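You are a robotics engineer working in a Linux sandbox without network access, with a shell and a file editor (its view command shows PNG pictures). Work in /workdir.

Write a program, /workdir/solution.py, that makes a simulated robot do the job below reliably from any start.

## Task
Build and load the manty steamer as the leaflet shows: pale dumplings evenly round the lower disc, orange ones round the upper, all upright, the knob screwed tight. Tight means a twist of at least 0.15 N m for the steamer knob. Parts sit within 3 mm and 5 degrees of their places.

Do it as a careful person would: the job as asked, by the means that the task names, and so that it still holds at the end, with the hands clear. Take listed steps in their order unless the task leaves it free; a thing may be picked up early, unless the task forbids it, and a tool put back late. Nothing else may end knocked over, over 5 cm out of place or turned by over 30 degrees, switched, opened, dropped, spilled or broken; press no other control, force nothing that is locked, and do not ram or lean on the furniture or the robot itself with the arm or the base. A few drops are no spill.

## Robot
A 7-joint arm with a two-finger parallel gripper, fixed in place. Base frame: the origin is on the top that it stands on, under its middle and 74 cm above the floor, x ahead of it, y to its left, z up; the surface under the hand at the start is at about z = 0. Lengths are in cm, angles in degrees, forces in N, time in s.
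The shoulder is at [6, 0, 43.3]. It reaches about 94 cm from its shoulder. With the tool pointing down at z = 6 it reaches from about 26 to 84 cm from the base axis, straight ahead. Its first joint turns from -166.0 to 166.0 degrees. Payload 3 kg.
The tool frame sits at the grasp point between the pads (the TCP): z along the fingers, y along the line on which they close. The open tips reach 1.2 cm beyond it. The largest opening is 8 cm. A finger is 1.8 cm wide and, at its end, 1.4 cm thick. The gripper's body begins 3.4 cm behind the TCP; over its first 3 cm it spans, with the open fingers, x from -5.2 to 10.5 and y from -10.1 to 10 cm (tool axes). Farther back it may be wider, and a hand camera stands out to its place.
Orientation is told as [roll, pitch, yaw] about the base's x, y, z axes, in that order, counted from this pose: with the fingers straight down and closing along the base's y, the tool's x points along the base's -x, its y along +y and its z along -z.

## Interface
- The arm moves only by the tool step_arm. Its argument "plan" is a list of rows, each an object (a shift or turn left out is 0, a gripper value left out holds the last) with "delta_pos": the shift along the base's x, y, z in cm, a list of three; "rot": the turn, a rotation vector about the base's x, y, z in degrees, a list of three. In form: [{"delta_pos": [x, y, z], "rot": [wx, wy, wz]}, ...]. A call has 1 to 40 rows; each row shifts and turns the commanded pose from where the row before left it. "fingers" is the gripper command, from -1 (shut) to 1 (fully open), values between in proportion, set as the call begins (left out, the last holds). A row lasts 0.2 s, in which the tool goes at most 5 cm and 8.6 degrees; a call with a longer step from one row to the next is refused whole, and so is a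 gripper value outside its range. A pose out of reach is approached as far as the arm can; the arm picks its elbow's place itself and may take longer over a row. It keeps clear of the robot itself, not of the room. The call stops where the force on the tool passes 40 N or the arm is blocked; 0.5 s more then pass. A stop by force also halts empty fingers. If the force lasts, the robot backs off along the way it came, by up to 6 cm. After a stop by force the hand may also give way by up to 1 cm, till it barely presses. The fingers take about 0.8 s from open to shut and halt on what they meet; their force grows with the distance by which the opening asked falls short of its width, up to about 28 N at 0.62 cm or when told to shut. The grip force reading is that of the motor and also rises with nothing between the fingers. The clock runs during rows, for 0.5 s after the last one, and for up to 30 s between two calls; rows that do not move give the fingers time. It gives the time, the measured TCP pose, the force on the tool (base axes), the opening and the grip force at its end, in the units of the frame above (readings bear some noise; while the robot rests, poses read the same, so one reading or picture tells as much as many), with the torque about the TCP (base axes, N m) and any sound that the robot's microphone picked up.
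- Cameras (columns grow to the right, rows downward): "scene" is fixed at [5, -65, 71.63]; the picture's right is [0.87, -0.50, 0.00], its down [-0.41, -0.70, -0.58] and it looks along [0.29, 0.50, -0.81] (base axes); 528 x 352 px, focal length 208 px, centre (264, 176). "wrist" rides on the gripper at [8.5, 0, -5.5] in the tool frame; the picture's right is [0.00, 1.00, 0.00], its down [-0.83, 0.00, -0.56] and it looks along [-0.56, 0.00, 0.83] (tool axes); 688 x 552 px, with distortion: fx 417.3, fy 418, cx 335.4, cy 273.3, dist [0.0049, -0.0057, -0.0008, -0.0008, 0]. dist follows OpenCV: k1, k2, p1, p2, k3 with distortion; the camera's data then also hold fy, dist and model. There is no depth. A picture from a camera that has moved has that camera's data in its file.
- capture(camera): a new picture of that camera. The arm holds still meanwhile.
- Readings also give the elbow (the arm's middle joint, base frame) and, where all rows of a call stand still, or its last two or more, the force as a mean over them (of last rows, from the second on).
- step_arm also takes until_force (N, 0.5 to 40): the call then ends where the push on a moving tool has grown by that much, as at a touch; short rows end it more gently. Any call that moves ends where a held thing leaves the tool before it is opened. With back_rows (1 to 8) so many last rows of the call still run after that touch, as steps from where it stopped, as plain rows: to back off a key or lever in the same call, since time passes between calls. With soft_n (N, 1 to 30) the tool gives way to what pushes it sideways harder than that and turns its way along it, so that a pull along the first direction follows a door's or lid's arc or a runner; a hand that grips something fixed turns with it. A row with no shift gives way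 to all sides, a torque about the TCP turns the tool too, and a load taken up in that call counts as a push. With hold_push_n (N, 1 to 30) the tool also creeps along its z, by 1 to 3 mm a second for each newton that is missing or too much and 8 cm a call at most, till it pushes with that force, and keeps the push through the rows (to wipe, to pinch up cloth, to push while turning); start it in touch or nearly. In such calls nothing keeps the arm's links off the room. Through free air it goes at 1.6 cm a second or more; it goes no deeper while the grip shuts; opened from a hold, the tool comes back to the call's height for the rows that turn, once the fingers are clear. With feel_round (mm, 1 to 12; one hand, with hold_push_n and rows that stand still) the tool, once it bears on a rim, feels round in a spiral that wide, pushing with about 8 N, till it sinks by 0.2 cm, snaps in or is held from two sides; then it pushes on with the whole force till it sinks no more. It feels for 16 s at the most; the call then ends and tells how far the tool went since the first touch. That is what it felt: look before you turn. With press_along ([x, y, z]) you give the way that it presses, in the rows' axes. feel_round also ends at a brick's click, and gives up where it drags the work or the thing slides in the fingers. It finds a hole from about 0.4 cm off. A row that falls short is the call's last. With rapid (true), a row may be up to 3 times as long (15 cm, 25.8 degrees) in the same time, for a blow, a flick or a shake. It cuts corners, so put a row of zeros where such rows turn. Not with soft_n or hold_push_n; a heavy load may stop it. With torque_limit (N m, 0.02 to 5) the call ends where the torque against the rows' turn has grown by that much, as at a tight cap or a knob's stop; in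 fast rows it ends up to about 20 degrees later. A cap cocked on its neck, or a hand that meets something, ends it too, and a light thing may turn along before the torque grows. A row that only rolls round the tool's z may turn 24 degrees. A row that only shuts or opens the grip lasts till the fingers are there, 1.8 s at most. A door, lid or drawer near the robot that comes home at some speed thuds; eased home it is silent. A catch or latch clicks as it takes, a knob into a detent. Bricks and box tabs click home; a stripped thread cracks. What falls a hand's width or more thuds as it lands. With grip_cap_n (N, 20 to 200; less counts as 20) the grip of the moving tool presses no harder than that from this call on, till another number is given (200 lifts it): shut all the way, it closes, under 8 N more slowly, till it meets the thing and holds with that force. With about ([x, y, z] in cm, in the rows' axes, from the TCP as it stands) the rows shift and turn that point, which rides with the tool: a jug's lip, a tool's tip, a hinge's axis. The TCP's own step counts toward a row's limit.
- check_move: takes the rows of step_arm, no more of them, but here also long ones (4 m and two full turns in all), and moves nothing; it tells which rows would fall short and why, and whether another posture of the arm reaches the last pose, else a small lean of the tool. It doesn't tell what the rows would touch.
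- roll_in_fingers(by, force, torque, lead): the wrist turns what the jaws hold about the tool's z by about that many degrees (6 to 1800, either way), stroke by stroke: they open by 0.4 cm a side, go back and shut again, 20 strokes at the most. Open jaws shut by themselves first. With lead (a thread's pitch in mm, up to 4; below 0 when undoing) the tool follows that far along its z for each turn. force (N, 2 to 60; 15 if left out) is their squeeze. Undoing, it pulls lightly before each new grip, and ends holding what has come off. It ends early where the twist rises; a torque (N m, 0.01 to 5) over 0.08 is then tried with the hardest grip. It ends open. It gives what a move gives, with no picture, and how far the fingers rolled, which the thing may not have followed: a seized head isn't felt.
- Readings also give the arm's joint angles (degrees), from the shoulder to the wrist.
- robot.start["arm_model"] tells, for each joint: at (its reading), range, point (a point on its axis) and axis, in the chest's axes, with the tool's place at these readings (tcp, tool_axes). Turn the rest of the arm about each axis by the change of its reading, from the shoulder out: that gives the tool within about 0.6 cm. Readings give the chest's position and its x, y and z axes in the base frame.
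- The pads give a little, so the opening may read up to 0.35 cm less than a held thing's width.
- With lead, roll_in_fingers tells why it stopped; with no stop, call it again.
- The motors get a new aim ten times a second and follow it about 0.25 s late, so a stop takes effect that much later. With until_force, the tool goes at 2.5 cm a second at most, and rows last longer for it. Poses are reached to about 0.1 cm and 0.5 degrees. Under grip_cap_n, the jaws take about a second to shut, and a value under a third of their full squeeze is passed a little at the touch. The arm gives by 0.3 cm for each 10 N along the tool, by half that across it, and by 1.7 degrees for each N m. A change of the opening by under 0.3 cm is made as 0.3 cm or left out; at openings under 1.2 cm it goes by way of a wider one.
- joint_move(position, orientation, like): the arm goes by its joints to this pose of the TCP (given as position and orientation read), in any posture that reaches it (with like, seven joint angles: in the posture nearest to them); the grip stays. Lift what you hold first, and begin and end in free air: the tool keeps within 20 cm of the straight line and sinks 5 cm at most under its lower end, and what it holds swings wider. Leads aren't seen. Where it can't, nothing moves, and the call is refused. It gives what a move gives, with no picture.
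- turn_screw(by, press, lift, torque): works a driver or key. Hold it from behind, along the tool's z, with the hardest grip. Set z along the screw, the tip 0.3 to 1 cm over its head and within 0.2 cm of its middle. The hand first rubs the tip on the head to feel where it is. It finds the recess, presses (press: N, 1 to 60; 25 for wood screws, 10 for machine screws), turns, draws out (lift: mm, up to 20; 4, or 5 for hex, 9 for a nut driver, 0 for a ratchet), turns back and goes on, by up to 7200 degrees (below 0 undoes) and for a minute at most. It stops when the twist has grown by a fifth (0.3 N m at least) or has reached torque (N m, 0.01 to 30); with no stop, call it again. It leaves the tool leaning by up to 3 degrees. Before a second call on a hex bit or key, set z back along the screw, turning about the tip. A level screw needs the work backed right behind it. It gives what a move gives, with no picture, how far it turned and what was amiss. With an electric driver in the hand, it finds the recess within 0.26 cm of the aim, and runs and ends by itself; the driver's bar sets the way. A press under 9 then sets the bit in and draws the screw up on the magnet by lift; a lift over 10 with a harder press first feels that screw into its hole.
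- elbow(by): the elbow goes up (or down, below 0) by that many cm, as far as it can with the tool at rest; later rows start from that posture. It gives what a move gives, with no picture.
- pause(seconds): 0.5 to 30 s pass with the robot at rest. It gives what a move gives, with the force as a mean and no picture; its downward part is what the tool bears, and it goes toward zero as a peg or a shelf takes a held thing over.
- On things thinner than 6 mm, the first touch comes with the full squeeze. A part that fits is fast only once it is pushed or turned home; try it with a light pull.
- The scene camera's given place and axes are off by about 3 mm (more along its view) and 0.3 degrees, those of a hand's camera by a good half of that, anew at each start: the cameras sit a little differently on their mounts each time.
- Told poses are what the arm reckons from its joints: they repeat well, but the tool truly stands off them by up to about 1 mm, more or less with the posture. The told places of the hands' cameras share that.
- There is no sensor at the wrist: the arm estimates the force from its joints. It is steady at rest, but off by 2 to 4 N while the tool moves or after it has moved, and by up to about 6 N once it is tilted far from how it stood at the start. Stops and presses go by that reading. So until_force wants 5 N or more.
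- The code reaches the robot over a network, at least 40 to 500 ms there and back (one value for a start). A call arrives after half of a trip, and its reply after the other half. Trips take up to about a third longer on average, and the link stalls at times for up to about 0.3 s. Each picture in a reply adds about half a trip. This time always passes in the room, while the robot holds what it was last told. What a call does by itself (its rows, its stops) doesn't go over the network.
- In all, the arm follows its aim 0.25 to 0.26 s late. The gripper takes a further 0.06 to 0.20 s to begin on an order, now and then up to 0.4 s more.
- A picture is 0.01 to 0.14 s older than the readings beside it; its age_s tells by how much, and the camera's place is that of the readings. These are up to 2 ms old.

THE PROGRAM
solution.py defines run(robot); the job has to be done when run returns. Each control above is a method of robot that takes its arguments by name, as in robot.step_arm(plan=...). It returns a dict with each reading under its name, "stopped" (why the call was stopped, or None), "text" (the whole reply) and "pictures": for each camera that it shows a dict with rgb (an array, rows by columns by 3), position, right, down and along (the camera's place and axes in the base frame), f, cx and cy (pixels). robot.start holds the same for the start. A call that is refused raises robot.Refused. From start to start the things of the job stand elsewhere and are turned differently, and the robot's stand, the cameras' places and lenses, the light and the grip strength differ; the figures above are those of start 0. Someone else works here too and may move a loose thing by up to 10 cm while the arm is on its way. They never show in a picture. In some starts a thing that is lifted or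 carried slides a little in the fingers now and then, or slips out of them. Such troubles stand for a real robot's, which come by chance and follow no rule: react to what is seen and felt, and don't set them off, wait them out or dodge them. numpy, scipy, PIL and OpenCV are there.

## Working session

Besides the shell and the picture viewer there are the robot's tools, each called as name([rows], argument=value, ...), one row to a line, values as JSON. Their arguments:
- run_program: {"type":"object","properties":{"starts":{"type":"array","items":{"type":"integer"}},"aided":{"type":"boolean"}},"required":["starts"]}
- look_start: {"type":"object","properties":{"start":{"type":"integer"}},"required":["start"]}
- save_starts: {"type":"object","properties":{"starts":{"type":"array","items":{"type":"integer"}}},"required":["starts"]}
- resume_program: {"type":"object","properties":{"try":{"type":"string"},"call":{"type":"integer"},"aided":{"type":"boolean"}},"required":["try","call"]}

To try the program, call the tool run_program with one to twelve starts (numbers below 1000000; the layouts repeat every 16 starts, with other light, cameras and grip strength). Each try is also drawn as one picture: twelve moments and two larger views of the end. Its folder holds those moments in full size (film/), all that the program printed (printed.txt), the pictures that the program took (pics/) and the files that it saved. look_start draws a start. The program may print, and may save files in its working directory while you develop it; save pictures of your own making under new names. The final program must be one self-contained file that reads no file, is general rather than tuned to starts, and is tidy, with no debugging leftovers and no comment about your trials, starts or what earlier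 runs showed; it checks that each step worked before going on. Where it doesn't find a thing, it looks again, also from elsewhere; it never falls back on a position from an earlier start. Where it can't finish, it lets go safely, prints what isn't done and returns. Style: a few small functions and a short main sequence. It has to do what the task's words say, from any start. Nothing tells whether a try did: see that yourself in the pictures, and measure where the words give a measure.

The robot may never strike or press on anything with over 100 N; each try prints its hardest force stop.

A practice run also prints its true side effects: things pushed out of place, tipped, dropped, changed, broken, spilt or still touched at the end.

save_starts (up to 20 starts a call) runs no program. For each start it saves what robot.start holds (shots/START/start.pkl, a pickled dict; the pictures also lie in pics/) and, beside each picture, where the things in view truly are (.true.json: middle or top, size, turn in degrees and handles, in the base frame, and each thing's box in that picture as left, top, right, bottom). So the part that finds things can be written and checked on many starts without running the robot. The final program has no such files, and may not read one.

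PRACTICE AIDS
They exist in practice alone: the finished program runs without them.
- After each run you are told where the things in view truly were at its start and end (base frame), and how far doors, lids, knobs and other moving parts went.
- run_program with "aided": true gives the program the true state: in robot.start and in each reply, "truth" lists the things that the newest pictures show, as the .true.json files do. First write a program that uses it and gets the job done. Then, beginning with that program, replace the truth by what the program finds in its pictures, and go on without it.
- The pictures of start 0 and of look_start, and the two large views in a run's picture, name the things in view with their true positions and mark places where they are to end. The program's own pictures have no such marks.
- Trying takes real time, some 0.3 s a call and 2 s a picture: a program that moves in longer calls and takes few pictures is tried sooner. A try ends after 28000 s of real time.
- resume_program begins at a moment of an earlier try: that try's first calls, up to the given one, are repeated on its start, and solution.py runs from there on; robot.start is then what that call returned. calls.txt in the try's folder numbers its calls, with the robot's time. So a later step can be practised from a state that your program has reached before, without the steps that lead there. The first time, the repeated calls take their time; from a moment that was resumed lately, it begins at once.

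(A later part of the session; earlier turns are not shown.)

```bash
cd /workdir && ls && wc -l src/*.py && cat src/a_head.py src/b_vision.py
```

```text
d1.txt
d2.txt
dev.py
dry.py
dry2.py
dry_a.txt
e1.py
e2.py
e3.py
e4.py
e5.py
ed.py
exp0.py
exp1.py
exp10.py
exp11.py
exp12.py
exp13.py
exp14.py
exp15.py
exp16.py
exp17.py
exp18.py
exp19.py
exp2.py
exp3.py
exp4.py
exp5.py
exp6.py
exp7.py
exp8.py
exp9.py
final_a.py
grips.pkl
kin.py
lg.sh
lib0.py
mk.sh
mont.py
o1.txt
o2.txt
pics
probe_rows.pkl
runs
rv.py
shots
sm.py
solution.py
src
src_022
src_038
src_044
src_049
src_051
src_052
src_064
st.py
start0
t1.py
t10.py
t11.py
t12.py
t13.py
t14.py
t15.py
t16.py
t17.py
t18.py
t19.py
t2.py
t20.py
t21.py
t22.py
t23.py
t24.py
t25.py
t26.py
t27.py
t28.py
t29.py
t3.py
t30.py
t31.py
t32.py
t33.py
t4.py
t40.py
t41.py
t42.py
t43.py
t44.py
t45.py
t46.py
t47.py
t48.py
t49.py
t5.py
t50.py
t51.py
t52.py
t53.py
t54.py
t55.py
t6.py
t60.py
t61.py
t62.py
t63.py
t64.py
t65.py
t66.py
t67.py
t7.py
t8.py
t9.py
v
  151 src/a_head.py
  205 src/b_vision.py
  155 src/c_arm.py
  251 src/d_plan.py
  157 src/e_find.py
  363 src/f_job.py
   72 src/z_dev.py
 1354 total
"""Build and load the manty steamer: disc, pale dumplings, disc, orange dumplings, knob.

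The parts are found in pictures of the wrist camera, and each is sighted again from close by before it is gripped.
A step that fails its check raises Setback; the hand then withdraws and the table is looked over anew.
Lengths are in cm and angles in degrees, in the robot's base frame unless said otherwise.
"""
from copy import copy
from dataclasses import dataclass, replace
from itertools import islice

import cv2
import numpy as np
from scipy.ndimage import binary_opening, distance_transform_edt
from scipy.optimize import least_squares
from scipy.spatial import Delaunay
from scipy.spatial.transform import Rotation, Slerp

UP = np.array([0.0, 0.0, 1.0])
DOWN = np.diag([-1.0, 1.0, -1.0])  # the tool's axes at orientation zero


# ---------------------------------------------------------------- the parts

@dataclass(eq=False)
class Kind:
    """A round part. Colours are told as the logarithms of green, red/green and green/blue."""
    name: str
    count: int
    profile: list  # (radius, height) of the circles that span its outline
    solids: list  # (inner radius, outer radius, height) of the tubes that the hand has to miss
    contrast: tuple  # the mix of colours in which it is brighter than its surroundings
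    colours: tuple  # the lowest and highest colours inside its outline
    grip_height: float = 0.0
    opening: float = 0.0  # of the fingers, to pass over it
    waist: float = 0.0  # once it has tipped over, its place is the spot under this point of its axis
    neck: tuple = (0.0, 0.0)  # between these heights it is narrower than its outline
    soft: bool = False
    lean: float = 0.0  # how far it has tipped over
    toward: float = 0.0  # the bearing that its top has tipped to

    @property
    def radius(self):
        return max(self.profile)[0]


@dataclass(eq=False)
class Thing:
    kind: Kind
    at: np.ndarray  # the middle of its foot
    fixed: bool = False  # it has its place on the steamer for good
    upright: bool = True  # it is known not to have tipped over
    short: float = 0.0  # how far the fingers stop short of their usual grip on it
    nod: float = 0.0  # how far it is to be tipped toward upright while it is carried


STEEL = (3.9, -0.2, -0.2), (6.0, 0.28, 0.3)
STAND = Kind("stand", 1, [(8.03, 0.8)], [(0, 8.0, 0.8), (0, 0.5, 14.8)], (0, -1, 0), STEEL)
DISC = Kind("disc", 2, [(10.0, 0.1), (10.0, 1.2)], [(9.6, 10.0, 1.2), (0, 1.3, 5.6)], (0, -1, 0), STEEL,
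            4.5, 5.0)
PALE = Kind("pale dumpling", 5, [(2.1, 0.1), (2.53, 0.6), (2.57, 1.1), (2.33, 1.95), (1.75, 2.7), (0.65, 3.7)],
            [(0, 2.55, 2.0), (0, 1.6, 3.7)], (0.7, -2, 0), ((4.3, -0.2, -0.15), (6.0, 0.25, 0.45)), 1.5, 6.2,
            waist=1.1, soft=True)
ORANGE = Kind("orange dumpling", 5, [(2.15, 0.2), (2.45, 0.5), (2.54, 1.2), (2.45, 2.1), (1.95, 2.8), (1.0, 3.2)],
              [(0, 2.55, 3.2)], (0, 0, 1), ((3.0, -0.05, 0.55), (6.0, 0.9, 2.0)), 1.5, 6.2, waist=1.3, soft=True)
KNOB = Kind("knob", 1, [(1.2, 0.0), (1.87, 2.0), (1.87, 3.3), (1.55, 3.7)], [(0, 1.9, 3.7)], (-0.4, -1, 0),
            ((0.0, -0.2, -0.3), (4.9, 0.25, 0.3)), 3.0, 5.6, waist=2.2, neck=(0.15, 1.85))
KINDS = STAND, DISC, KNOB, ORANGE, PALE


def poses(kind, leans, top_grip):
    """The kind upright, upside down, and on its flank in every direction."""
    return [kind, replace(kind, lean=180, grip_height=top_grip)] + [
        replace(kind, lean=lean, toward=toward, grip_height=2.7, opening=max(kind.opening, 6.0))
        for lean in leans for toward in range(0, 360, 15)]


POSES = {KNOB.name: poses(KNOB, (71, 90), 3.3), PALE.name: poses(PALE, (126, 140), 2.8),
         ORANGE.name: poses(ORANGE, (90, 147), 2.6)}

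BOARD_TOP = 1.2
SEATS = 2.2, 7.8, 13.4  # where the lower disc, the upper disc and the knob rest on the rod
ROD_TOP = 14.8
OVER_ROD = 17.6  # a part carried at this level clears the rod even if it slides to the fingertips
DISC_FLOOR = 0.35
HOLE_RINGS = np.array([2.536, 3.894, 5.263, 6.624, 7.989, 9.078])  # radii of a disc's perforations
RING = 6.2  # radius of the circle of dumplings on the leaflet
BRIMS = 5.27, 5.22, 5.18, 5.18, 5.18  # openings at which the fingers stand just off a dumpling, try by try
SLACK = 0.17  # a dumpling that is farther from its slot is set again
RIGHTING = 75  # how far a tipped thing is turned back in one go
KNOB_SLIDE = 0.72  # how far the knob goes down the rod before its thread bites
PITCH = 1.25  # of the thread, in mm
STROKE = 100  # how far the knob is turned with one grip
TWIST = 0.25  # N m, at which the knob counts as seated
REACH = 105.0  # no part lies farther from the robot


def polar(radius, angle, z=0.0):
    radius, angle, z = np.broadcast_arrays(radius, np.radians(angle), z)
    return np.stack([radius * np.cos(angle), radius * np.sin(angle), z], -1)


def bearing(v):
    return np.degrees(np.arctan2(v[..., 1], v[..., 0]))


def span(v):
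    """The level length of a vector."""
    return np.hypot(v[..., 0], v[..., 1])


def wrap(angle):
    return (angle + 180) % 360 - 180


def turn(vector):
    return Rotation.from_rotvec(vector, degrees=True).as_matrix()


def attitude(heading, tilt):
    """Tool axes for a grip whose fingers close along a level line; a positive tilt raises the camera."""
    angles = np.stack(np.broadcast_arrays(heading, tilt), -1)
    return Rotation.from_euler("ZY", angles, degrees=True).as_matrix() @ DOWN


def circles(profile, step):
    return np.concatenate([polar(radius, np.arange(0, 360, step), z) for radius, z in profile])


def between(rows, marks, where):
    """What lies at some places between rows of numbers that stand at these marks."""
    return np.transpose([np.interp(where, marks, column) for column in np.transpose(rows)])


def spread(corners, count):
    """So many points at even level distances along a broken line."""
    marks = np.r_[0, np.cumsum(span(np.diff(corners, axis=0)) + 1e-6)]
    return between(corners, marks, np.linspace(0, marks[-1], count))


def level_grid(middle, reach, step):
    steps = step * np.arange(-int(reach / step), int(reach / step) + 1)
    return middle + np.stack(np.meshgrid(steps, steps, 0.0), -1)[:, :, 0]


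def finger_points(opening):
    """Points round both fingers, in tool axes."""
    sections = [(1.2, 1.4), (0.2, 1.4), (-0.8, 1.5), (-2.1, 2.1), (-3.4, 2.7)]
    return np.array([[x, side * (opening / 2 + y), z] for side in (-1, 1) for z, thickness in sections
                     for x in (-0.9, 0.0, 0.9) for y in np.linspace(0, thickness, 4)])


# ---------------------------------------------------------------- seeing

class View:
    """A picture of the wrist camera, freed of distortion, and the pose that it was taken from."""

    def __init__(self, picture, tcp, tool, opening, mount):
        self.picture, self.tool = picture, tool
        self.lens = np.array([[picture["f"], 0, picture["cx"]], [0, picture.get("fy", picture["f"]), picture["cy"]],
                              [0, 0, 1.0]])
        rgb = cv2.undistort(np.float32(picture["rgb"]), self.lens, np.array(picture.get("dist", np.zeros(5))))
        red, green, blue = cv2.split(np.log(cv2.GaussianBlur(rgb, (0, 0), 0.8) + 8))
        self.colour = cv2.merge([green, red - green, green - blue])
        self.correct(mount)
        hidden = np.zeros(green.shape, np.uint8)
        for finger in np.split(tcp + finger_points(opening) @ tool.T, 2):
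            cv2.fillConvexPoly(hidden, cv2.convexHull(np.int32(self.project(finger))), 1)
        hidden = cv2.dilate(hidden, np.ones((25, 25), np.uint8))
        hidden[:3] = hidden[-3:] = hidden[:, :3] = hidden[:, -3:] = 1
        self.colour[hidden > 0] = np.nan

    def correct(self, mount):
        """Allow for the camera's shift and turn on its mount (six numbers, in tool axes)."""
        self.origin = self.picture["position"] + self.tool @ mount[:3]
        self.axes = np.array([self.picture[k] for k in ("right", "down", "along")]) @ turn(self.tool @ mount[3:]).T

    def project(self, points):
        image = (points - self.origin) @ (self.lens @ self.axes).T
        return image[..., :2] / np.maximum(image[..., 2:], 1e-3)

    def on_plane(self, pixels, point, normal=UP):
        rays = np.c_[pixels, np.ones(len(pixels))] @ np.linalg.inv(self.lens @ self.axes).T
        return self.origin + rays * ((point - self.origin) @ normal / (rays @ normal))[:, None]

    def sample(self, pixels):
        """The colours at a table of pixels; NaN outside the picture and on the fingers."""
        return cv2.remap(self.colour, np.float32(np.clip(pixels, -9, 9999)), None, cv2.INTER_LINEAR,
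                         borderValue=(np.nan,) * 3)

    def from_above(self, middle, reach, cell):
        """A level square of points round this middle, and the colours that they show in."""
        points = level_grid(middle, reach, cell)
        return points, self.sample(self.project(points))


def colour_gap(first, second):
    return np.linalg.norm((first - second) * [1, 3, 2], axis=-1)


def outline(view, kind, at):
    """Points of the kind's outline, from its foot, and their outward directions in the picture."""
    if kind.lean:
        return tipped_outline(view, kind, at)
    points = circles(kind.profile, 3)
    outward = polar(1.0, np.arange(0, 360, 6))[:, :2]
    return points[np.argmax(view.project(at + points) @ outward.T, 0)], outward


def tipped_outline(view, kind, at):
    """A tipped thing shows corners, so its points are spread evenly; the hollow of a neck is left out."""
    upright = circles(kind.profile, 3)
    points = (upright - kind.waist * UP) @ turn(polar(kind.lean, kind.toward + 90)).T
    points -= points[:, 2].min() * UP
    pixels, outward = view.project(at + points), polar(1.0, np.arange(0, 361, 6))[:, :2]
    corners = np.argmax(pixels @ outward.T, 0)
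    even = spread(np.c_[pixels[corners], points[corners], outward, upright[corners, 2]], 80)
    even = even[(even[:, 7] <= kind.neck[0]) | (even[:, 7] >= kind.neck[1])]
    return even[:, 2:5], even[:, 5:7]


def edge_score(view, kind, feet):
    """How well the outline is borne out, up to 1, at each of some places close together."""
    points, outward = outline(view, kind, feet.mean(0))
    pixels = view.project(feet[:, None] + points)
    across, along = (colour_gap(view.sample(pixels - step), view.sample(pixels + step)) ** 2
                     for step in (2 * outward, 2 * outward[:, ::-1] * [1, -1]))
    seen = np.isfinite(across + along).sum(1)
    score = np.nansum((across - along) / (across + along + 0.01), 1) / np.maximum(seen, 0.7 * len(points))
    return score - 0.05 * bool(kind.lean)  # in doubt, a thing is upright


def snap_to_edges(view, kind, at):
    """Shift a place by a few pixels so that the outline lies on the picture's edges."""
    points, outward = outline(view, kind, at)
    pixels, offsets = view.project(at + points), np.arange(-6, 6.1, 0.5)
    colours = view.sample(pixels[:, None] + offsets[:, None] * outward[:, None])
    gap = np.nan_to_num(colour_gap(colours[:, :-4], colours[:, 4:]))
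    weight = np.clip(gap.max(1) / 0.15, 0, 1) * np.isfinite(colours).all((1, 2))
    edges = pixels + offsets[2:-2][gap.argmax(1), None] * outward

    def misfit(shift):
        return weight * ((view.project(at + [*shift, 0] + points) - edges) * outward).sum(1)
    return at + [*least_squares(misfit, np.zeros(2), loss="soft_l1").x, 0]


def seek_outline(views, kind, near, reach):
    """The place within reach of a guess at the same height that the views bear out best together, and its score."""
    for width, step in ((reach, 0.12), (0.45, 0.05)):
        feet = level_grid(near, width, step).reshape(-1, 3)
        scores = np.mean([edge_score(view, kind, feet) for view in views], 0)
        near = feet[scores.argmax()]
    return near, scores.max()


def fit_outline(view, kind, near, reach):
    """Like seek_outline, for one view and to a fraction of a pixel."""
    at = snap_to_edges(view, kind, seek_outline([view], kind, near, reach)[0])
    return at, edge_score(view, kind, at[None])[0]


def round_spots(view, kind, level):
    """Rough places all over the picture where something as wide as the kind stands on this level."""
    (radius, height), cell = max(kind.profile), 0.25
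    grid, colours = view.from_above(np.r_[view.origin[:2], level + height], 70, cell)
    flat = cv2.GaussianBlur(colours @ np.float32(kind.contrast), (0, 0), 1)
    slope = np.nan_to_num(np.stack(np.gradient(flat)))
    slope /= np.sqrt((slope ** 2).sum(0) + 0.03 ** 2)
    size = int(radius / cell) + 3
    offset = np.mgrid[-size:size + 1, -size:size + 1]
    distance = np.maximum(np.hypot(*offset), 1)
    ring = np.exp(-(distance - radius / cell) ** 2)
    votes = -sum(cv2.filter2D(s, -1, o / distance * ring / ring.sum()) for s, o in zip(slope, offset))
    peaks = (votes > 0.45) & (votes == cv2.dilate(votes, np.ones((9, 9), np.uint8)))
    return grid[peaks] - height * UP


def holes(view, floor, reach):
    """The pixels of dark spots as large as a disc's holes, on a level floor within reach of this point."""
    cell = 0.05
    points, colours = view.from_above(floor, reach, cell)
    shade = np.nan_to_num(colours[..., 0], nan=0.0)
    dark = cv2.morphologyEx(shade, cv2.MORPH_BLACKHAT, cv2.getStructuringElement(cv2.MORPH_ELLIPSE, (19, 19)))
    _, _, stats, middles = cv2.connectedComponentsWithStats(np.uint8((dark > 0.5) | (shade == 0)))
    width, height, area = stats[:, 2:].T
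    middles = middles[(area > 25) & (area < 170) & (area > 0.55 * width * height)]
    return view.project(points[0, 0] + cell * np.c_[middles, np.zeros(len(middles))])


def ring_misfit(view, pixels, floor, normal=UP):
    """How far each spot lies from the nearest ring of holes of a disc whose floor has this middle."""
    radii = np.linalg.norm(view.on_plane(pixels, floor, normal) - floor, axis=1)
    return radii - HOLE_RINGS[np.abs(radii[:, None] - HOLE_RINGS).argmin(1)]


def fit_disc(view, near, reach=1.5):
    """A disc's foot, its axis and the pixels of its holes, from a guess of the foot; None if it isn't there."""
    floor = near + DISC_FLOOR * UP
    pixels = holes(view, floor, reach + 10)
    spots = view.on_plane(pixels, floor)
    for width, step in ((reach, 0.25), (0.3, 0.1)):
        floors = level_grid(floor, width, step).reshape(-1, 3)
        off = np.abs(span(spots - floors[:, None])[..., None] - HOLE_RINGS).min(-1)
        floor = floors[np.exp(-(off / 0.25) ** 2).sum(1).argmax()]
    if (span(spots - floor) < 9.5).sum() < 25:
        return None

    def pose(x):
        return floor + x[:3], turn([*x[3:], 0]) @ UP
    x = np.zeros(5)
    for slack in (0.15, 0.03):
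        x = least_squares(lambda x: ring_misfit(view, pixels, *pose(x)), x, loss="arctan", f_scale=slack).x
    floor, axis = pose(x)
    good = np.abs(ring_misfit(view, pixels, floor, axis)) < 0.04
    on_disc = np.linalg.norm(view.on_plane(pixels, floor, axis) - floor, axis=1) < 9.4
    if good.sum() < max(25, 0.5 * on_disc.sum()) or np.linalg.norm(x[:3]) > 2.5:
        return None
    return floor - DISC_FLOOR * axis, axis, pixels[good]


def in_sight(view, kind, at):
    """Whether nearly all of a thing's outline would show in the picture."""
    points, _ = outline(view, kind, at)
    return np.isfinite(view.sample(view.project(at + points)[None])[0, :, 0]).mean() > 0.85


def has_colours(view, kind, at):
    inside = view.sample(view.project(at + circles(kind.profile, 15) * [0.6, 0.6, 1])[None])[0]
    lowest, highest = kind.colours
    return ((inside > lowest) & (inside < highest)).all(1).mean() > 0.55


def agreed_fit(views, kind, near):
    """How well the nearest views bear out a thing of the kind at about this place, and that thing."""
    nearest = sorted((view for view in views if in_sight(view, kind, near)), key=lambda view: span(view.origin - near))
    fits = sorted((fit_outline(view, kind, near, 1.2) for view in nearest[:3]), key=lambda fit: -fit[1])[:2]
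    return sum(score for _, score in fits) / (len(fits) + 0.05), Thing(kind, fits[0][0] if fits else near)


def sightings(views, kind, levels, ground):
    """The things of the kind that the views agree on, the surest first, each after its score.

    They are sought on these levels, and ground(views, spot) tells what one would really stand on.
    """
    found, tried = [], POSES[kind.name] if kind is KNOB else [kind]  # from afar, a dumpling is round however it lies
    for view, spot in [(view, spot) for view in views for level in levels for spot in round_spots(view, kind, level)]:
        level = ground(views, spot)
        spot = np.r_[view.on_plane(view.project(spot[None]), level * UP)[0, :2], level]
        if span(spot) > REACH or any(span(spot - thing.at) < 1.0 for _, thing in found):
            continue
        at, score = fit_outline(view, kind, spot, 1.5)
        likely = score > (0.4 if kind is KNOB else 0.55) and in_sight(view, kind, at)
        if likely and has_colours(view, kind, at) and ground(views, at) == level:
            found.append(max((agreed_fit(views, pose, at) for pose in tried), key=lambda fit: fit[0]))
    return sorted(found, key=lambda sighting: -sighting[0])
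```

```bash
cd /workdir && cat src/c_arm.py src/d_plan.py
```

```text
# ---------------------------------------------------------------- the arm

class Setback(Exception):
    """A step did not go as planned."""


class Kinematics:
    """The arm's model; every method takes a batch of postures or poses."""

    def __init__(self, start):
        model = start["arm_model"]
        self.at = np.array(model["at"])
        self.axes = np.array(model["axis"]) / np.linalg.norm(model["axis"], axis=1, keepdims=True)
        self.points = np.array(model["point"] + [model["tcp"]]) + start["chest position"]
        self.tool = Rotation.from_matrix(np.transpose(model["tool_axes"])).as_matrix()
        self.low, self.high = np.transpose(model["range"])
        self.shoulder = self.points[0]

    def forward(self, q):
        """The joints' points followed by the TCP, the joints' axes, and the tool's axes."""
        frame = np.broadcast_to(np.eye(3), (len(q), 3, 3))
        points, axes = [np.broadcast_to(self.shoulder, (len(q), 3))], []
        for j in range(7):
            axes.append(frame @ self.axes[j])
            frame = frame @ turn((q[:, j, None] - self.at[j]) * self.axes[j])
            points.append(points[-1] + frame @ (self.points[j + 1] - self.points[j]))
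        return np.stack(points, 1), np.stack(axes, 1), frame @ self.tool

    def solve(self, tcp, tool, q, rounds, elbow_up=0.0):
        """Postures near q for these poses, and whether they reach them."""
        for left in range(rounds, -1, -1):
            points, axes, now = self.forward(q)
            error = np.c_[(tcp - points[:, 7]) / 30, Rotation.from_matrix(tool @ now.swapaxes(1, 2)).as_rotvec()]
            if not left:
                return q, np.linalg.norm(error, axis=1) < 0.003
            effect = np.concatenate([np.cross(axes, points[:, 7:] - points[:, :7]) / 30, axes], 2)
            used = (2 * q - self.low - self.high) / (self.high - self.low)
            step = -(0.15 * used ** 9 + elbow_up * used * [0, 0, 0.3, 0, 0.05, 0, 0]) * (left > 4)
            damping = (3e-4 + 0.05 * (error ** 2).sum(1))[:, None, None] * np.eye(6)
            rest = error[..., None] - effect.swapaxes(1, 2) @ step[..., None]
            step = step + (effect @ np.linalg.solve(effect.swapaxes(1, 2) @ effect + damping, rest))[..., 0]
            step /= np.maximum(1, np.abs(step).max(1, keepdims=True) / 0.4)
            q = np.clip(q + np.degrees(step), self.low + 2, self.high - 2)

    def posture(self, tcp, tool):
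        """Postures with the elbow up for these poses, and whether they reach them."""
        q = np.tile([0.0, 25, 0, 115, 0, 35, 0], (len(tool), 1))
        q[:, 0] = bearing(tcp - 20 * tool[:, :, 2] - self.shoulder)
        q[:, 6] = wrap(q[:, 0] - bearing(tool[:, :, 1]) + 135) - 45
        return self.solve(tcp, tool, q, 35, elbow_up=1.0)

    def margin(self, q):
        return np.minimum(q - self.low, self.high - q).min(-1)


def rows_through(tcps, turns):
    rots = (turns[1:] * turns[:-1].inv()).as_rotvec(degrees=True)
    return [{"delta_pos": shift.tolist(), "rot": rot.tolist()} for shift, rot in zip(np.diff(tcps, axis=0), rots)]


class Arm:
    """The robot's controls, in absolute poses."""

    def __init__(self, robot):
        self.robot, self.model = robot, Kinematics(robot.start)
        self.mount = np.zeros(6)
        self.load, self.trail = None, []  # the thing in the fingers, and the poses since it was gripped
        self.note(robot.start)

    def note(self, reply):
        """Take in a reply's readings; tells why the call was stopped, if it was."""
        self.reply, self.tcp, self.opening = reply, np.array(reply["position"]), reply["gripper_width"]
        self.tool = Rotation.from_euler("xyz", reply["orientation"], degrees=True).as_matrix() @ DOWN
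        self.q = np.array(reply["joint angles"])
        return reply["stopped"]

    def follow(self, tcps, tools, speed=3.5, **options):
        """Glide through these poses at up to so many cm a row; tells how many of them it has left behind."""
        way = np.vstack([self.tcp, tcps])
        turns = Rotation.from_matrix(np.concatenate([[self.tool], tools]))
        rows = np.maximum(np.linalg.norm(np.diff(way, axis=0), axis=1) / speed,
                          np.degrees((turns[1:] * turns[:-1].inv()).magnitude()) / 7.5)
        marks = np.r_[0, np.cumsum(rows + 1e-6)]
        halts = np.linspace(0, marks[-1], int(marks[-1] / 24) + 2)  # one call each, eased in and out
        for begin, end in zip(halts, halts[1:]):
            s = np.linspace(0, 1, int(1.5 * (end - begin)) + 4)
            s = np.clip(begin + (end - begin) * s * s * (3 - 2 * s), 0, marks[-1])
            plan = rows_through(between(way, marks, s), Slerp(marks, turns)(s))
            if self.note(self.robot.step_arm(plan=plan, **options)):
                break
        twists = (turns * Rotation.from_matrix(self.tool.T)).magnitude()
        behind = np.argmin(np.linalg.norm(way - self.tcp, axis=1) + 5 * twists)
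        self.trail += list(zip(way, turns.as_matrix()))[:behind + 1]
        return behind

    def move(self, tcp, **options):
        self.follow([tcp], [self.tool], **options)

    def go(self, tcps, tools, **options):
        """Like follow, for a way that has to be gone to its end. A lightly held load may pass for lost."""
        tcps, tools = np.reshape(tcps, (-1, 3)), np.reshape(tools, (-1, 3, 3))
        for _ in range(8):
            behind = min(self.follow(tcps, tools, **options), len(tcps) - 1)
            stopped = self.reply["stopped"]
            if not (stopped and "left the tool" in stopped and self.holds()):
                break
            tcps, tools = tcps[behind:], tools[behind:]
        if stopped or np.linalg.norm(self.tcp - tcps[-1]) > 1.0:
            raise Setback(stopped or "the arm fell short")

    def can_go(self, tcps, tools):
        plan = rows_through(np.vstack([self.tcp, tcps]), Rotation.from_matrix(np.concatenate([[self.tool], tools])))
        return "fall short" not in self.robot.check_move(plan=plan)["text"]

    def settle(self, tcp, tool):
        """Take out what a move has left of the way to a pose."""
        for _ in range(3):
            if np.linalg.norm(tcp - self.tcp) < 0.04 and np.abs(tool - self.tool).max() < 0.004:
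                break
            self.go(tcp, tool, speed=1.0)

    def swing(self, tcp, tool):
        """Go by the joints to a pose high over the table, with the elbow up."""
        orientation = Rotation.from_matrix(tool @ DOWN).as_euler("xyz", degrees=True).tolist()
        like = self.model.posture(tcp, tool[None])[0][0].tolist()
        if self.note(self.robot.joint_move(position=tcp.tolist(), orientation=orientation, like=like)):
            raise Setback(self.reply["stopped"])

    def fingers(self, opening, cap=20):
        self.note(self.robot.step_arm(plan=[{}], fingers=opening / 4 - 1, grip_cap_n=cap))

    def rest(self):
        self.note(self.robot.step_arm(plan=[{}]))
        return self.reply

    def squeeze(self):
        """The grip force, as a mean that evens out the reading's noise."""
        return np.mean([self.rest()["grasp_force"] for _ in range(6)])

    def holds(self):
        """Whether the load is between the fingers."""
        if self.load and self.load.kind.soft:
            return self.squeeze() > 0.22
        return bool(self.load) and self.rest()["gripper_width"] > 1.5

    def open(self, opening):
        if abs(opening - self.opening) > 0.25:
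            self.fingers(opening)
            self.rest()

    def look(self):
        picture = self.robot.capture(camera="wrist")["pictures"]["wrist"]
        return View(picture, self.tcp, self.tool, self.opening, self.mount)


# ---------------------------------------------------------------- finding a way

def box_points(low, high):
    """Points on a box's faces."""
    ticks = [np.linspace(a, b, int((b - a) / 1.4) + 2) for a, b in zip(low, high)]
    points = np.stack(np.meshgrid(*ticks), -1).reshape(-1, 3)
    return points[((points == low) | (points == high)).any(1)]


HAND = np.vstack([  # in tool axes: the palm, the box on its back, the camera, its stalk and the flange
    box_points((-2.05, -10.1, -9.8), (2.05, 10.1, -3.4)),
    box_points((-5.2, -1.6, -8.2), (-3.0, 1.6, -4.8)),
    box_points((-1.2, -1.3, -2.35), (1.2, 1.3, 0.0)) @ turn([0, -34, 0]).T + [8.25, 0, -5.65],
    np.linspace((3.0, 0, -8.5), (7.0, 0, -7.0), 4),
    polar(4.4, np.arange(0, 360, 20), -10.7)])
WRIST = np.array([[0, 0, -14.5, 4.6], [0, 0, -20, 4.6], [0, 0, -25, 4.6], [-4.4, -4.4, -13.4, 2.9]])  # balls
PLATE = np.array([[-18.7, -12.7, 7.3], [14.2, 21.2, 9.7]])  # that the arm stands on
COLUMN = np.array([[6.0, 0.0, 8.5, 50.0], [-1.0, 0.0, 10.0, 24.0]])  # the arm's foot: x, y, radius and top
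CELLS = np.dstack([*np.mgrid[-70:130, -130:130], np.zeros((200, 260))])  # of the table's maps
CAMERA = np.array([8.5, 0, -5.5])  # in tool axes
ALL_TILTS = -50, -42, -35, -28, -20, -10, 0, 10, 20, 30, 37, 44, 51
HOVER = 7.0  # how far before a grip the hand stops to look
HIGH = 32.0  # from this height up the hand is clear of everything on the table
GATE = 14.0  # a low load goes round the rod at this distance


def look_up(chart, points):
    cell = np.clip(np.int32(points - CELLS[0, 0] + 0.5), 0, np.subtract(CELLS.shape, 1))
    return chart[cell[..., 0], cell[..., 1]]


class Table:
    """What is known of the table and the things on it."""

    def __init__(self):
        self.things = []
        self.phase = 0.0  # the bearing of the rings' first slot
        self.setbacks = 0
        self.room = None  # how far each cell is from anything tall
        self.top_room = None  # how far it is from the end of the bare top

    def all(self, kind):
        return [thing for thing in self.things if thing.kind.name == kind.name]

    def loose(self, kind):
        return [thing for thing in self.all(kind) if not thing.fixed]

    @property
    def rod(self):
        return self.all(STAND)[0].at

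    @property
    def top(self):
        """The highest disc on the rod, or else the stand."""
        return max(self.all(STAND) + [disc for disc in self.all(DISC) if disc.fixed], key=lambda thing: thing.at[2])

    def on_steamer(self, thing):
        return thing.kind is STAND or span(thing.at - self.rod) < 10 and thing.at[2] > SEATS[0] - 0.1

    def close_stack(self):
        """A part has gone on the rod: all that is on the steamer by now stays as it is."""
        for thing in self.things:
            thing.fixed = self.on_steamer(thing)

    def ground(self, views, spot):
        """The height of what a small thing at this spot stands on: a disc, a board or the red table."""
        under = [disc.at[2] + DISC_FLOOR for disc in self.all(DISC) if span(spot - disc.at) < 9.5]
        ring = spot * [1, 1, 0] + circles([(3.3, BOARD_TOP)], 10)
        red = np.array([view.sample(view.project(ring[None])) for view in views]) @ [0, 1, -1]
        return max(under) if under else 0.0 if (red > 0.35).sum() > (red < 0.35).sum() else BOARD_TOP

    def room_among_things(self, things):
        return np.min([span(CELLS - thing.at) - thing.kind.radius for thing in things], 0)

    def make_maps(self, views):
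        """What is no part and hides the red table or floor in every view is tall; the top lies among the parts."""
        colours = np.array([view.sample(view.project(CELLS)) for view in views])
        open_view = [cv2.morphologyEx(np.uint8(red), cv2.MORPH_OPEN, np.ones((5, 5))) for red in colours[..., 1] > 0.22]
        tall = (np.isfinite(colours[..., 1]).sum(0) > 1) & ~np.any(open_view, 0)
        tall &= (CELLS[..., 0] > PLATE[1, 0] + 1) | (np.abs(CELLS[..., 1]) > 32)
        tall &= self.room_among_things(self.things) > 3
        self.room = np.minimum(distance_transform_edt(~binary_opening(tall, np.ones((7, 7)))), 99)
        outlines = np.vstack([thing.at + circles(thing.kind.profile, 30) for thing in self.things])
        among = Delaunay(outlines[:, :2]).find_simplex(CELLS[..., :2]) >= 0
        bare = (colours @ [0, 1, -1] > 0.35).any(0) | (self.room_among_things(self.all(DISC)) < 1)
        self.top_room = distance_transform_edt(bare & among)

    def free_places(self, shoulder):
        """A few places on the bare top that are easy to work at, the best first."""
        room = np.minimum(self.top_room + 2, self.room_among_things(self.things))
        merit = np.minimum(room, 10) + np.minimum(span(CELLS - self.rod), 26) / 2
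        merit = np.where(room > 6, merit - np.abs(span(CELLS - shoulder) - 50) / 5, -np.inf)
        for _ in range(3):
            if np.isfinite(merit.max()):
                place = CELLS.reshape(-1, 3)[merit.argmax()]
                merit[span(CELLS - place) < 12] = -np.inf
                yield place

    def distance(self, points, without=None):
        """From each point to the nearest obstacle but the table top."""
        nearest = look_up(self.room, points) - 1.0
        beyond = np.maximum(PLATE[0] - points, points - PLATE[1])
        nearest = np.minimum(nearest, np.linalg.norm(np.maximum(beyond, 0), axis=-1))
        tubes = [(*thing.at[:2], inner, outer, thing.at[2] + height) for thing in self.things
                 for inner, outer, height in thing.kind.solids if thing is not without or inner]
        for x, y, inner, outer, top in tubes:
            low = points[..., 2] < top + 4
            radius, z = span(points[low] - [x, y, 0]), points[low][:, 2]
            aside = np.maximum(np.maximum(radius - outer, inner - radius), 0)
            nearest[low] = np.minimum(nearest[low], np.hypot(aside, np.maximum(z - top, 0)))
        return nearest

    def clearance(self, model, q, opening, thing, floor=0.0):
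        """The least room round the fingers, hand and forearm in each posture, not counting the thing."""
        joints, axes, tool = model.forward(q)

        def placed(points):
            return joints[:, 7:] + points @ tool.swapaxes(1, 2)
        elbow, wrist = joints[:, 3:4], joints[:, 4:5]
        body = np.concatenate([placed(HAND), placed(WRIST[:, :3]), wrist + axes[:, 5:6] * [[-4], [4]],
                               wrist + (elbow - wrist) * [[0.2], [0.4]]], 1)
        radii = np.r_[np.zeros(len(HAND)), WRIST[:, 3], [6.0] * 4]
        floor = np.where(look_up(self.top_room, body) > 2, floor, max(floor, BOARD_TOP))
        room = np.minimum(self.distance(body, thing), body[..., 2] - floor)
        for x, y, radius, top in COLUMN:
            room = np.minimum(room, np.maximum(span(body - [x, y, 0]) - radius, body[..., 2] - top))
        fingers = self.distance(placed(finger_points(opening)), thing) + 0.3
        camera = span(placed(CAMERA[None]) - model.shoulder) - 11.5  # the robot keeps it well off itself
        return np.hstack([room - radii, fingers, camera]).min(1)


@dataclass
class Route:
    """A way to take a thing and bring it over its goal, as poses of the hand."""
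    thing: Thing
    goal: np.ndarray
    tcps: np.ndarray
    tools: np.ndarray


def grip_point(thing, foot, tool):
    """Where the TCP holds a thing: as low as the fingertips allow."""
    tips = 1.2 * np.abs(tool[..., 2, 2]) + 0.9 * np.abs(tool[..., 2, 0])
    return foot + np.maximum(thing.kind.grip_height, tips + 0.3)[..., None] * UP - thing.short * tool[..., 2]


def high_point(model, tcp, tool):
    """A place high over this one where the arm is at ease with the tool held that way."""
    wrist = tcp - 20 * tool[..., 2] - model.shoulder
    outward = np.clip(span(wrist), 40, 58) - span(wrist)
    return tcp * [1, 1, 0] + polar(outward, bearing(wrist), HIGH)


def carry_way(start, goal, rod, level):
    """Places of a load's foot, from over the start to over the goal; a goal beside the rod is met from outside."""
    corners = [start, goal]
    if 1 < span(goal - rod) < GATE and span(goal - start) > 3:
        first, radius = bearing(start - rod), GATE if level < goal[2] + 4.5 else RING + 1
        corners[1:1] = rod + polar(radius, first + np.linspace(0, wrap(bearing(goal - rod) - first), 9))
    return spread(corners, 21) * [1, 1, 0] + level * UP


def strain(model, q, reached, clearance):
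    """A cost for postures that are cramped or near a joint's limit; infinite for those that won't do."""
    cost = 6 * np.maximum(2.0 - clearance, 0) ** 2 + (np.maximum(16 - model.margin(q), 0) / 5) ** 2
    cost += (np.maximum(42 - q[:, 3], 0) / 5) ** 2 + (q[:, 2] / 60) ** 2
    return np.where(reached & (clearance > 0.45), cost, np.inf)


def rate_grips(model, table, thing, foot, tools):
    """The postures that hold the thing with its foot at this place, and their costs."""
    q, reached = model.posture(grip_point(thing, foot, tools), tools)
    clearance = np.zeros(len(q))
    clearance[reached] = table.clearance(model, q[reached], thing.kind.opening, thing, foot[2])
    return q, strain(model, q, reached, clearance)


def rate_way(model, table, thing, q, tcps, tools):
    """Track some ways, each from its posture: the last postures and the worst cost on each way."""
    worst = np.zeros(len(q))
    for tcp, tool in zip(tcps.swapaxes(0, 1), tools.swapaxes(0, 1)):
        q, reached = model.solve(tcp, tool, q, 6)
        worst = np.maximum(worst, strain(model, q, reached, table.clearance(model, q, thing.kind.opening, thing)))
    return q, worst


def rate_exit(model, table, thing, q, foot, tools):
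    """Rate the way between a grip and the high pose."""
    grips = grip_point(thing, foot, tools)
    hovers = grips - HOVER * tools[:, :, 2]
    way = np.concatenate([np.linspace(grips, hovers, 4)[1:], np.linspace(hovers, high_point(model, hovers, tools), 6)])
    return rate_way(model, table, thing, q, way.swapaxes(0, 1), np.repeat(tools[:, None], len(way), 1))[1]


def boxed_in(model, table, thing):
    """Whether the hand could no longer get at a thing once the steamer beside it is built up to its turn."""
    later = copy(table)
    seats = SEATS[:1 if thing.kind is PALE else 2]
    later.things = table.all(STAND) + [Thing(DISC, table.rod + seat * UP) for seat in seats]
    tools = attitude(*(a.ravel() for a in np.meshgrid(np.arange(0, 360, 7.5), ALL_TILTS)))
    q, cost = rate_grips(model, later, thing, thing.at, tools)
    best = np.argsort(cost)[:20]
    return np.isinf(cost[best] + rate_exit(model, later, thing, q[best], thing.at, tools[best])).all()


def load_way(thing, goal, rod, level, tool, spin, nod):
    """The poses of the hand from the lift of a thing to the level over its goal; it spins and nods on the way."""
    lift = thing.at - 2.5 * tool[:, 2] + UP  # back along the tool, from under what overhangs
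    feet = np.vstack([lift, carry_way(lift, goal, rod, level)])
    done = np.clip(np.linspace(-0.05, 1.15, len(feet)), 0, 1)[:, None]
    tools = turn(done * spin * UP) @ tool @ turn(done * [0, nod, 0])
    return grip_point(thing, feet, tools), tools


def nods_rightly(thing, heading, tilt):
    """For each pair of a grip to take a thing and one to put it: whether it tips the thing as is wanted."""
    nod = tilt - tilt[:, None]
    if not thing.nod or thing.kind.lean == 180:
        return np.abs(np.abs(nod) - thing.nod) <= thing.nod / 15
    along = np.cos(np.radians(heading - thing.kind.toward))[:, None]
    return (np.abs(along) > 0.99) & (np.abs(nod + thing.nod * along) <= thing.nod / 15)


def plan_routes(model, table, thing, goal, tilts, level):
    """Routes that bring a thing's foot to the goal, over at least this level, the easiest first."""
    heading, tilt = (a.ravel() for a in np.meshgrid(np.arange(0, 360, 7.5), tilts))
    tools = attitude(heading, tilt)
    q_take, cost_take = rate_grips(model, table, thing, thing.at, tools)
    cost_take += table.setbacks * (1 + np.cos(np.radians(heading + 137 * table.setbacks)))  # try from another side
    q_put, cost_put = rate_grips(model, table, thing, goal, tools)
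    cost = cost_take[:, None] + cost_put + (np.abs(tilt) / 15)[:, None] + np.abs(q_take[:, None] - q_put).sum(-1) / 100
    cost[~nods_rightly(thing, heading, tilt)] = np.inf
    order = np.argsort(cost, axis=None)[:np.isfinite(cost).sum()]
    for batch, extra in [(order[:30], 0), (order[:30], 5), (order[30:330:5], 0), (order[:600:10], 10)]:
        if not len(batch):
            continue
        take, put = np.unravel_index(batch, cost.shape)
        by_joints = (q_put[put] - q_take[take]) @ [1, 0, 1, 0, 0, 0, -1]
        spins = by_joints + wrap(heading[put] - heading[take] - by_joints)
        tcps, held = map(np.array, zip(*[load_way(thing, goal, table.rod, level + extra, *turns)
                                         for turns in zip(tools[take], spins, tilt[put] - tilt[take])]))
        way_in = rate_exit(model, table, thing, q_take[take], thing.at, tools[take])
        q, carrying = rate_way(model, table, thing, q_take[take], tcps, held)
        descent = grip_point(thing, goal + [2 * UP, 0 * UP], held[:, -2:])
        q, lowering = rate_way(model, table, thing, q, descent, held[:, -2:])
        way_out = rate_exit(model, table, thing, q, goal, tools[put])
        total = cost[take, put] + way_in + np.maximum(carrying, lowering) + way_out
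        for i in np.argsort(total)[:np.isfinite(total).sum()][:9:4]:
            yield Route(thing, goal, tcps[i], held[i])
```

```bash
cd /workdir && cat src/e_find.py
```

```text
# ---------------------------------------------------------------- taking stock

def rise(arm):
    """Bring the hand up to where it is clear of everything; from the shoulder if the wrist runs out of play."""
    if arm.tcp[2] < HIGH - 1:
        arm.move(high_point(arm.model, arm.tcp, arm.tool))
    if arm.tcp[2] < HIGH - 1:
        points, _, tools = arm.model.forward(arm.q - np.outer(np.arange(2, 60, 2), np.eye(7)[1]))
        count = np.argmax(points[:, 7, 2] > HIGH) + 1
        arm.go(points[:count, 7], tools[:count])


def travel(arm, tcp, tool):
    """Bring the empty hand to a pose, from above."""
    rise(arm)
    high = tcp if tcp[2] >= HIGH else high_point(arm.model, tcp, tool)
    arm.swing(high, tool)
    if tcp[2] < HIGH:
        arm.go(tcp, tool)


def locate(view, thing, reach=1.5):
    """Bring a thing's place up to date from a close picture; tells how far it has changed."""
    if thing.kind is DISC:
        at, axis, _ = fit_disc(view, thing.at, reach) or (None, None, None)
        seen = at is not None and abs(at[2] - thing.at[2]) < 0.6 and span(axis) < 0.07
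    else:
        at, score = fit_outline(view, thing.kind, thing.at, reach)
        seen = score > (0.3 if span(at - thing.at) < 0.3 else 0.45)
    if not seen:
        raise Setback(f"the {thing.kind.name} is not where it was")
    change = (at - thing.at) * [1, 1, 0]
    thing.at = thing.at + change
    return change


def locate_steamer(view, table, reach=1.5):
    """Like locate, for the steamer with all that is on it."""
    others = [thing for thing in table.things if table.on_steamer(thing) and thing is not table.top]
    change = locate(view, table.top, reach)
    for thing in others:
        thing.at = thing.at + change


def view_from_above(arm, at, height):
    """A picture straight down on a place."""
    tool = attitude(bearing(at - arm.model.shoulder), 34)
    arm.open(8.0)
    travel(arm, at * [1, 1, 0] + height * UP - tool @ CAMERA * [1, 1, 0], tool)
    return arm.look()


def views_round(arm, table, at):
    """Close pictures of a place from different sides, three if the arm can take them."""
    spin, tilt = np.transpose([(90, 0), (-90, 0), (0, 34), (45, -10), (-45, -10), (0, 0), (20, -20), (-20, -20)])
    tools = attitude(bearing(at - arm.model.shoulder) + spin, tilt)
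    tcps = at - tools @ [-8.5, 0, 20]
    q, reached = arm.model.posture(tcps, tools)
    arm.open(8.0)
    for i in np.flatnonzero(np.isfinite(strain(arm.model, q, reached, table.clearance(arm.model, q, 8.0, None))))[:3]:
        travel(arm, tcps[i], tools[i])
        yield arm.look()


def inspect(arm, table, thing):
    """Find how a thing lies that may have tipped over, and on what."""
    views = list(views_round(arm, table, thing.at))
    fits = [(*seek_outline(views, pose, np.r_[thing.at[:2], level], 2.2), pose)
            for level in {0.0, BOARD_TOP, thing.at[2]} for pose in POSES[thing.kind.name] if views]
    at, score, pose = max(fits, key=lambda fit: fit[1], default=(None, 0.0, None))
    if score < 0.45:
        raise Setback(f"there is no telling how the {thing.kind.name} lies")
    thing.at, thing.kind, thing.upright = at, pose, not pose.lean


def overview(arm, turned):
    """Pictures of the whole table from high up."""
    views = []
    arm.open(8.0)
    for radius, tilt, azimuths in ((34, 30, range(-72, 73, 36)), (52, 8, range(66, -67, -22))):
        for azimuth in np.add(azimuths, turned):
            travel(arm, arm.model.shoulder * [1, 1, 0] + polar(radius, azimuth, 44), attitude(azimuth, tilt))
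            views.append(arm.look())
    return views


def find_loose_parts(views, table):
    """Seek anew all that has no fixed place yet; tells the kinds of which some are missing."""
    table.things = [thing for thing in table.things if thing.fixed]
    for kind in KINDS:
        if len(table.all(kind)) == kind.count:
            continue
        if kind in (STAND, DISC):
            found = sightings(views, kind, [0.0], lambda views, spot: 0.0)
        else:
            floors = [disc.at[2] + DISC_FLOOR for disc in table.all(DISC) if disc is table.top]
            found = sightings(views, kind, [BOARD_TOP] + floors, table.ground)
        for score, new in found:
            taken = any(np.linalg.norm(new.at - thing.at) < (10 if kind is DISC else 4) for thing in table.things)
            if score > 0.6 and not taken and len(table.all(kind)) < kind.count:
                table.things.append(new)
    return [kind.name for kind in KINDS if len(table.all(kind)) < kind.count]


def survey(arm, table):
    """Find all the parts; tells the pictures that it took."""
    views = []
    if any(thing.fixed for thing in table.things):
        views.append(view_from_above(arm, table.rod, 28))
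        locate_steamer(views[0], table, reach=11)
    for turned in (0, 11, -11):
        views += overview(arm, turned)
        missing = find_loose_parts(views, table)
        if not missing:
            return views
    raise Setback(f"a {missing[0]} is nowhere to be seen")


def calibrate(arm, table):
    """Find how the camera sits on its mount, from a disc's holes seen from several sides."""
    disc = min(table.all(DISC), key=lambda disc: abs(span(disc.at - arm.model.shoulder) - 45))
    heading, views = bearing(disc.at - arm.model.shoulder), []
    for spin, tilt in ((120, 0), (30, 0), (-60, 0), (0, 45)):
        travel(arm, disc.at + 16 * UP, attitude(heading + spin, tilt))
        views.append(arm.look())
    fits = [fit_disc(view, disc.at) for view in views]
    if not all(fits):
        raise Setback("the disc is not where it was")

    def misfit(x):
        for view in views:
            view.correct(x[:6])
        floor = disc.at + [*x[6:], DISC_FLOOR]
        return np.concatenate([ring_misfit(view, fit[2], floor) for view, fit in zip(views, fits)] + [0.15 * x[:6]])
    best = least_squares(misfit, np.zeros(8), loss="soft_l1", f_scale=0.03)
    if np.std(best.fun) > 0.06:
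        raise Setback("the pictures of the disc don't agree")
    arm.mount = best.x[:6]


def take_stock(arm, table):
    """Find the parts; the first time, also calibrate the camera and map the table."""
    upright = [thing.at for thing in table.things if thing.upright]
    views = survey(arm, table)
    if table.room is not None:
        for thing in table.things:
            thing.upright = thing.kind.name not in POSES or min(span(thing.at - at) for at in upright) < 1.0
    else:
        calibrate(arm, table)
        for view in views:
            view.correct(arm.mount)
        if find_loose_parts(views, table):
            views = survey(arm, table)
        table.make_maps(views)
        table.phase = bearing(table.rod - arm.model.shoulder)
```

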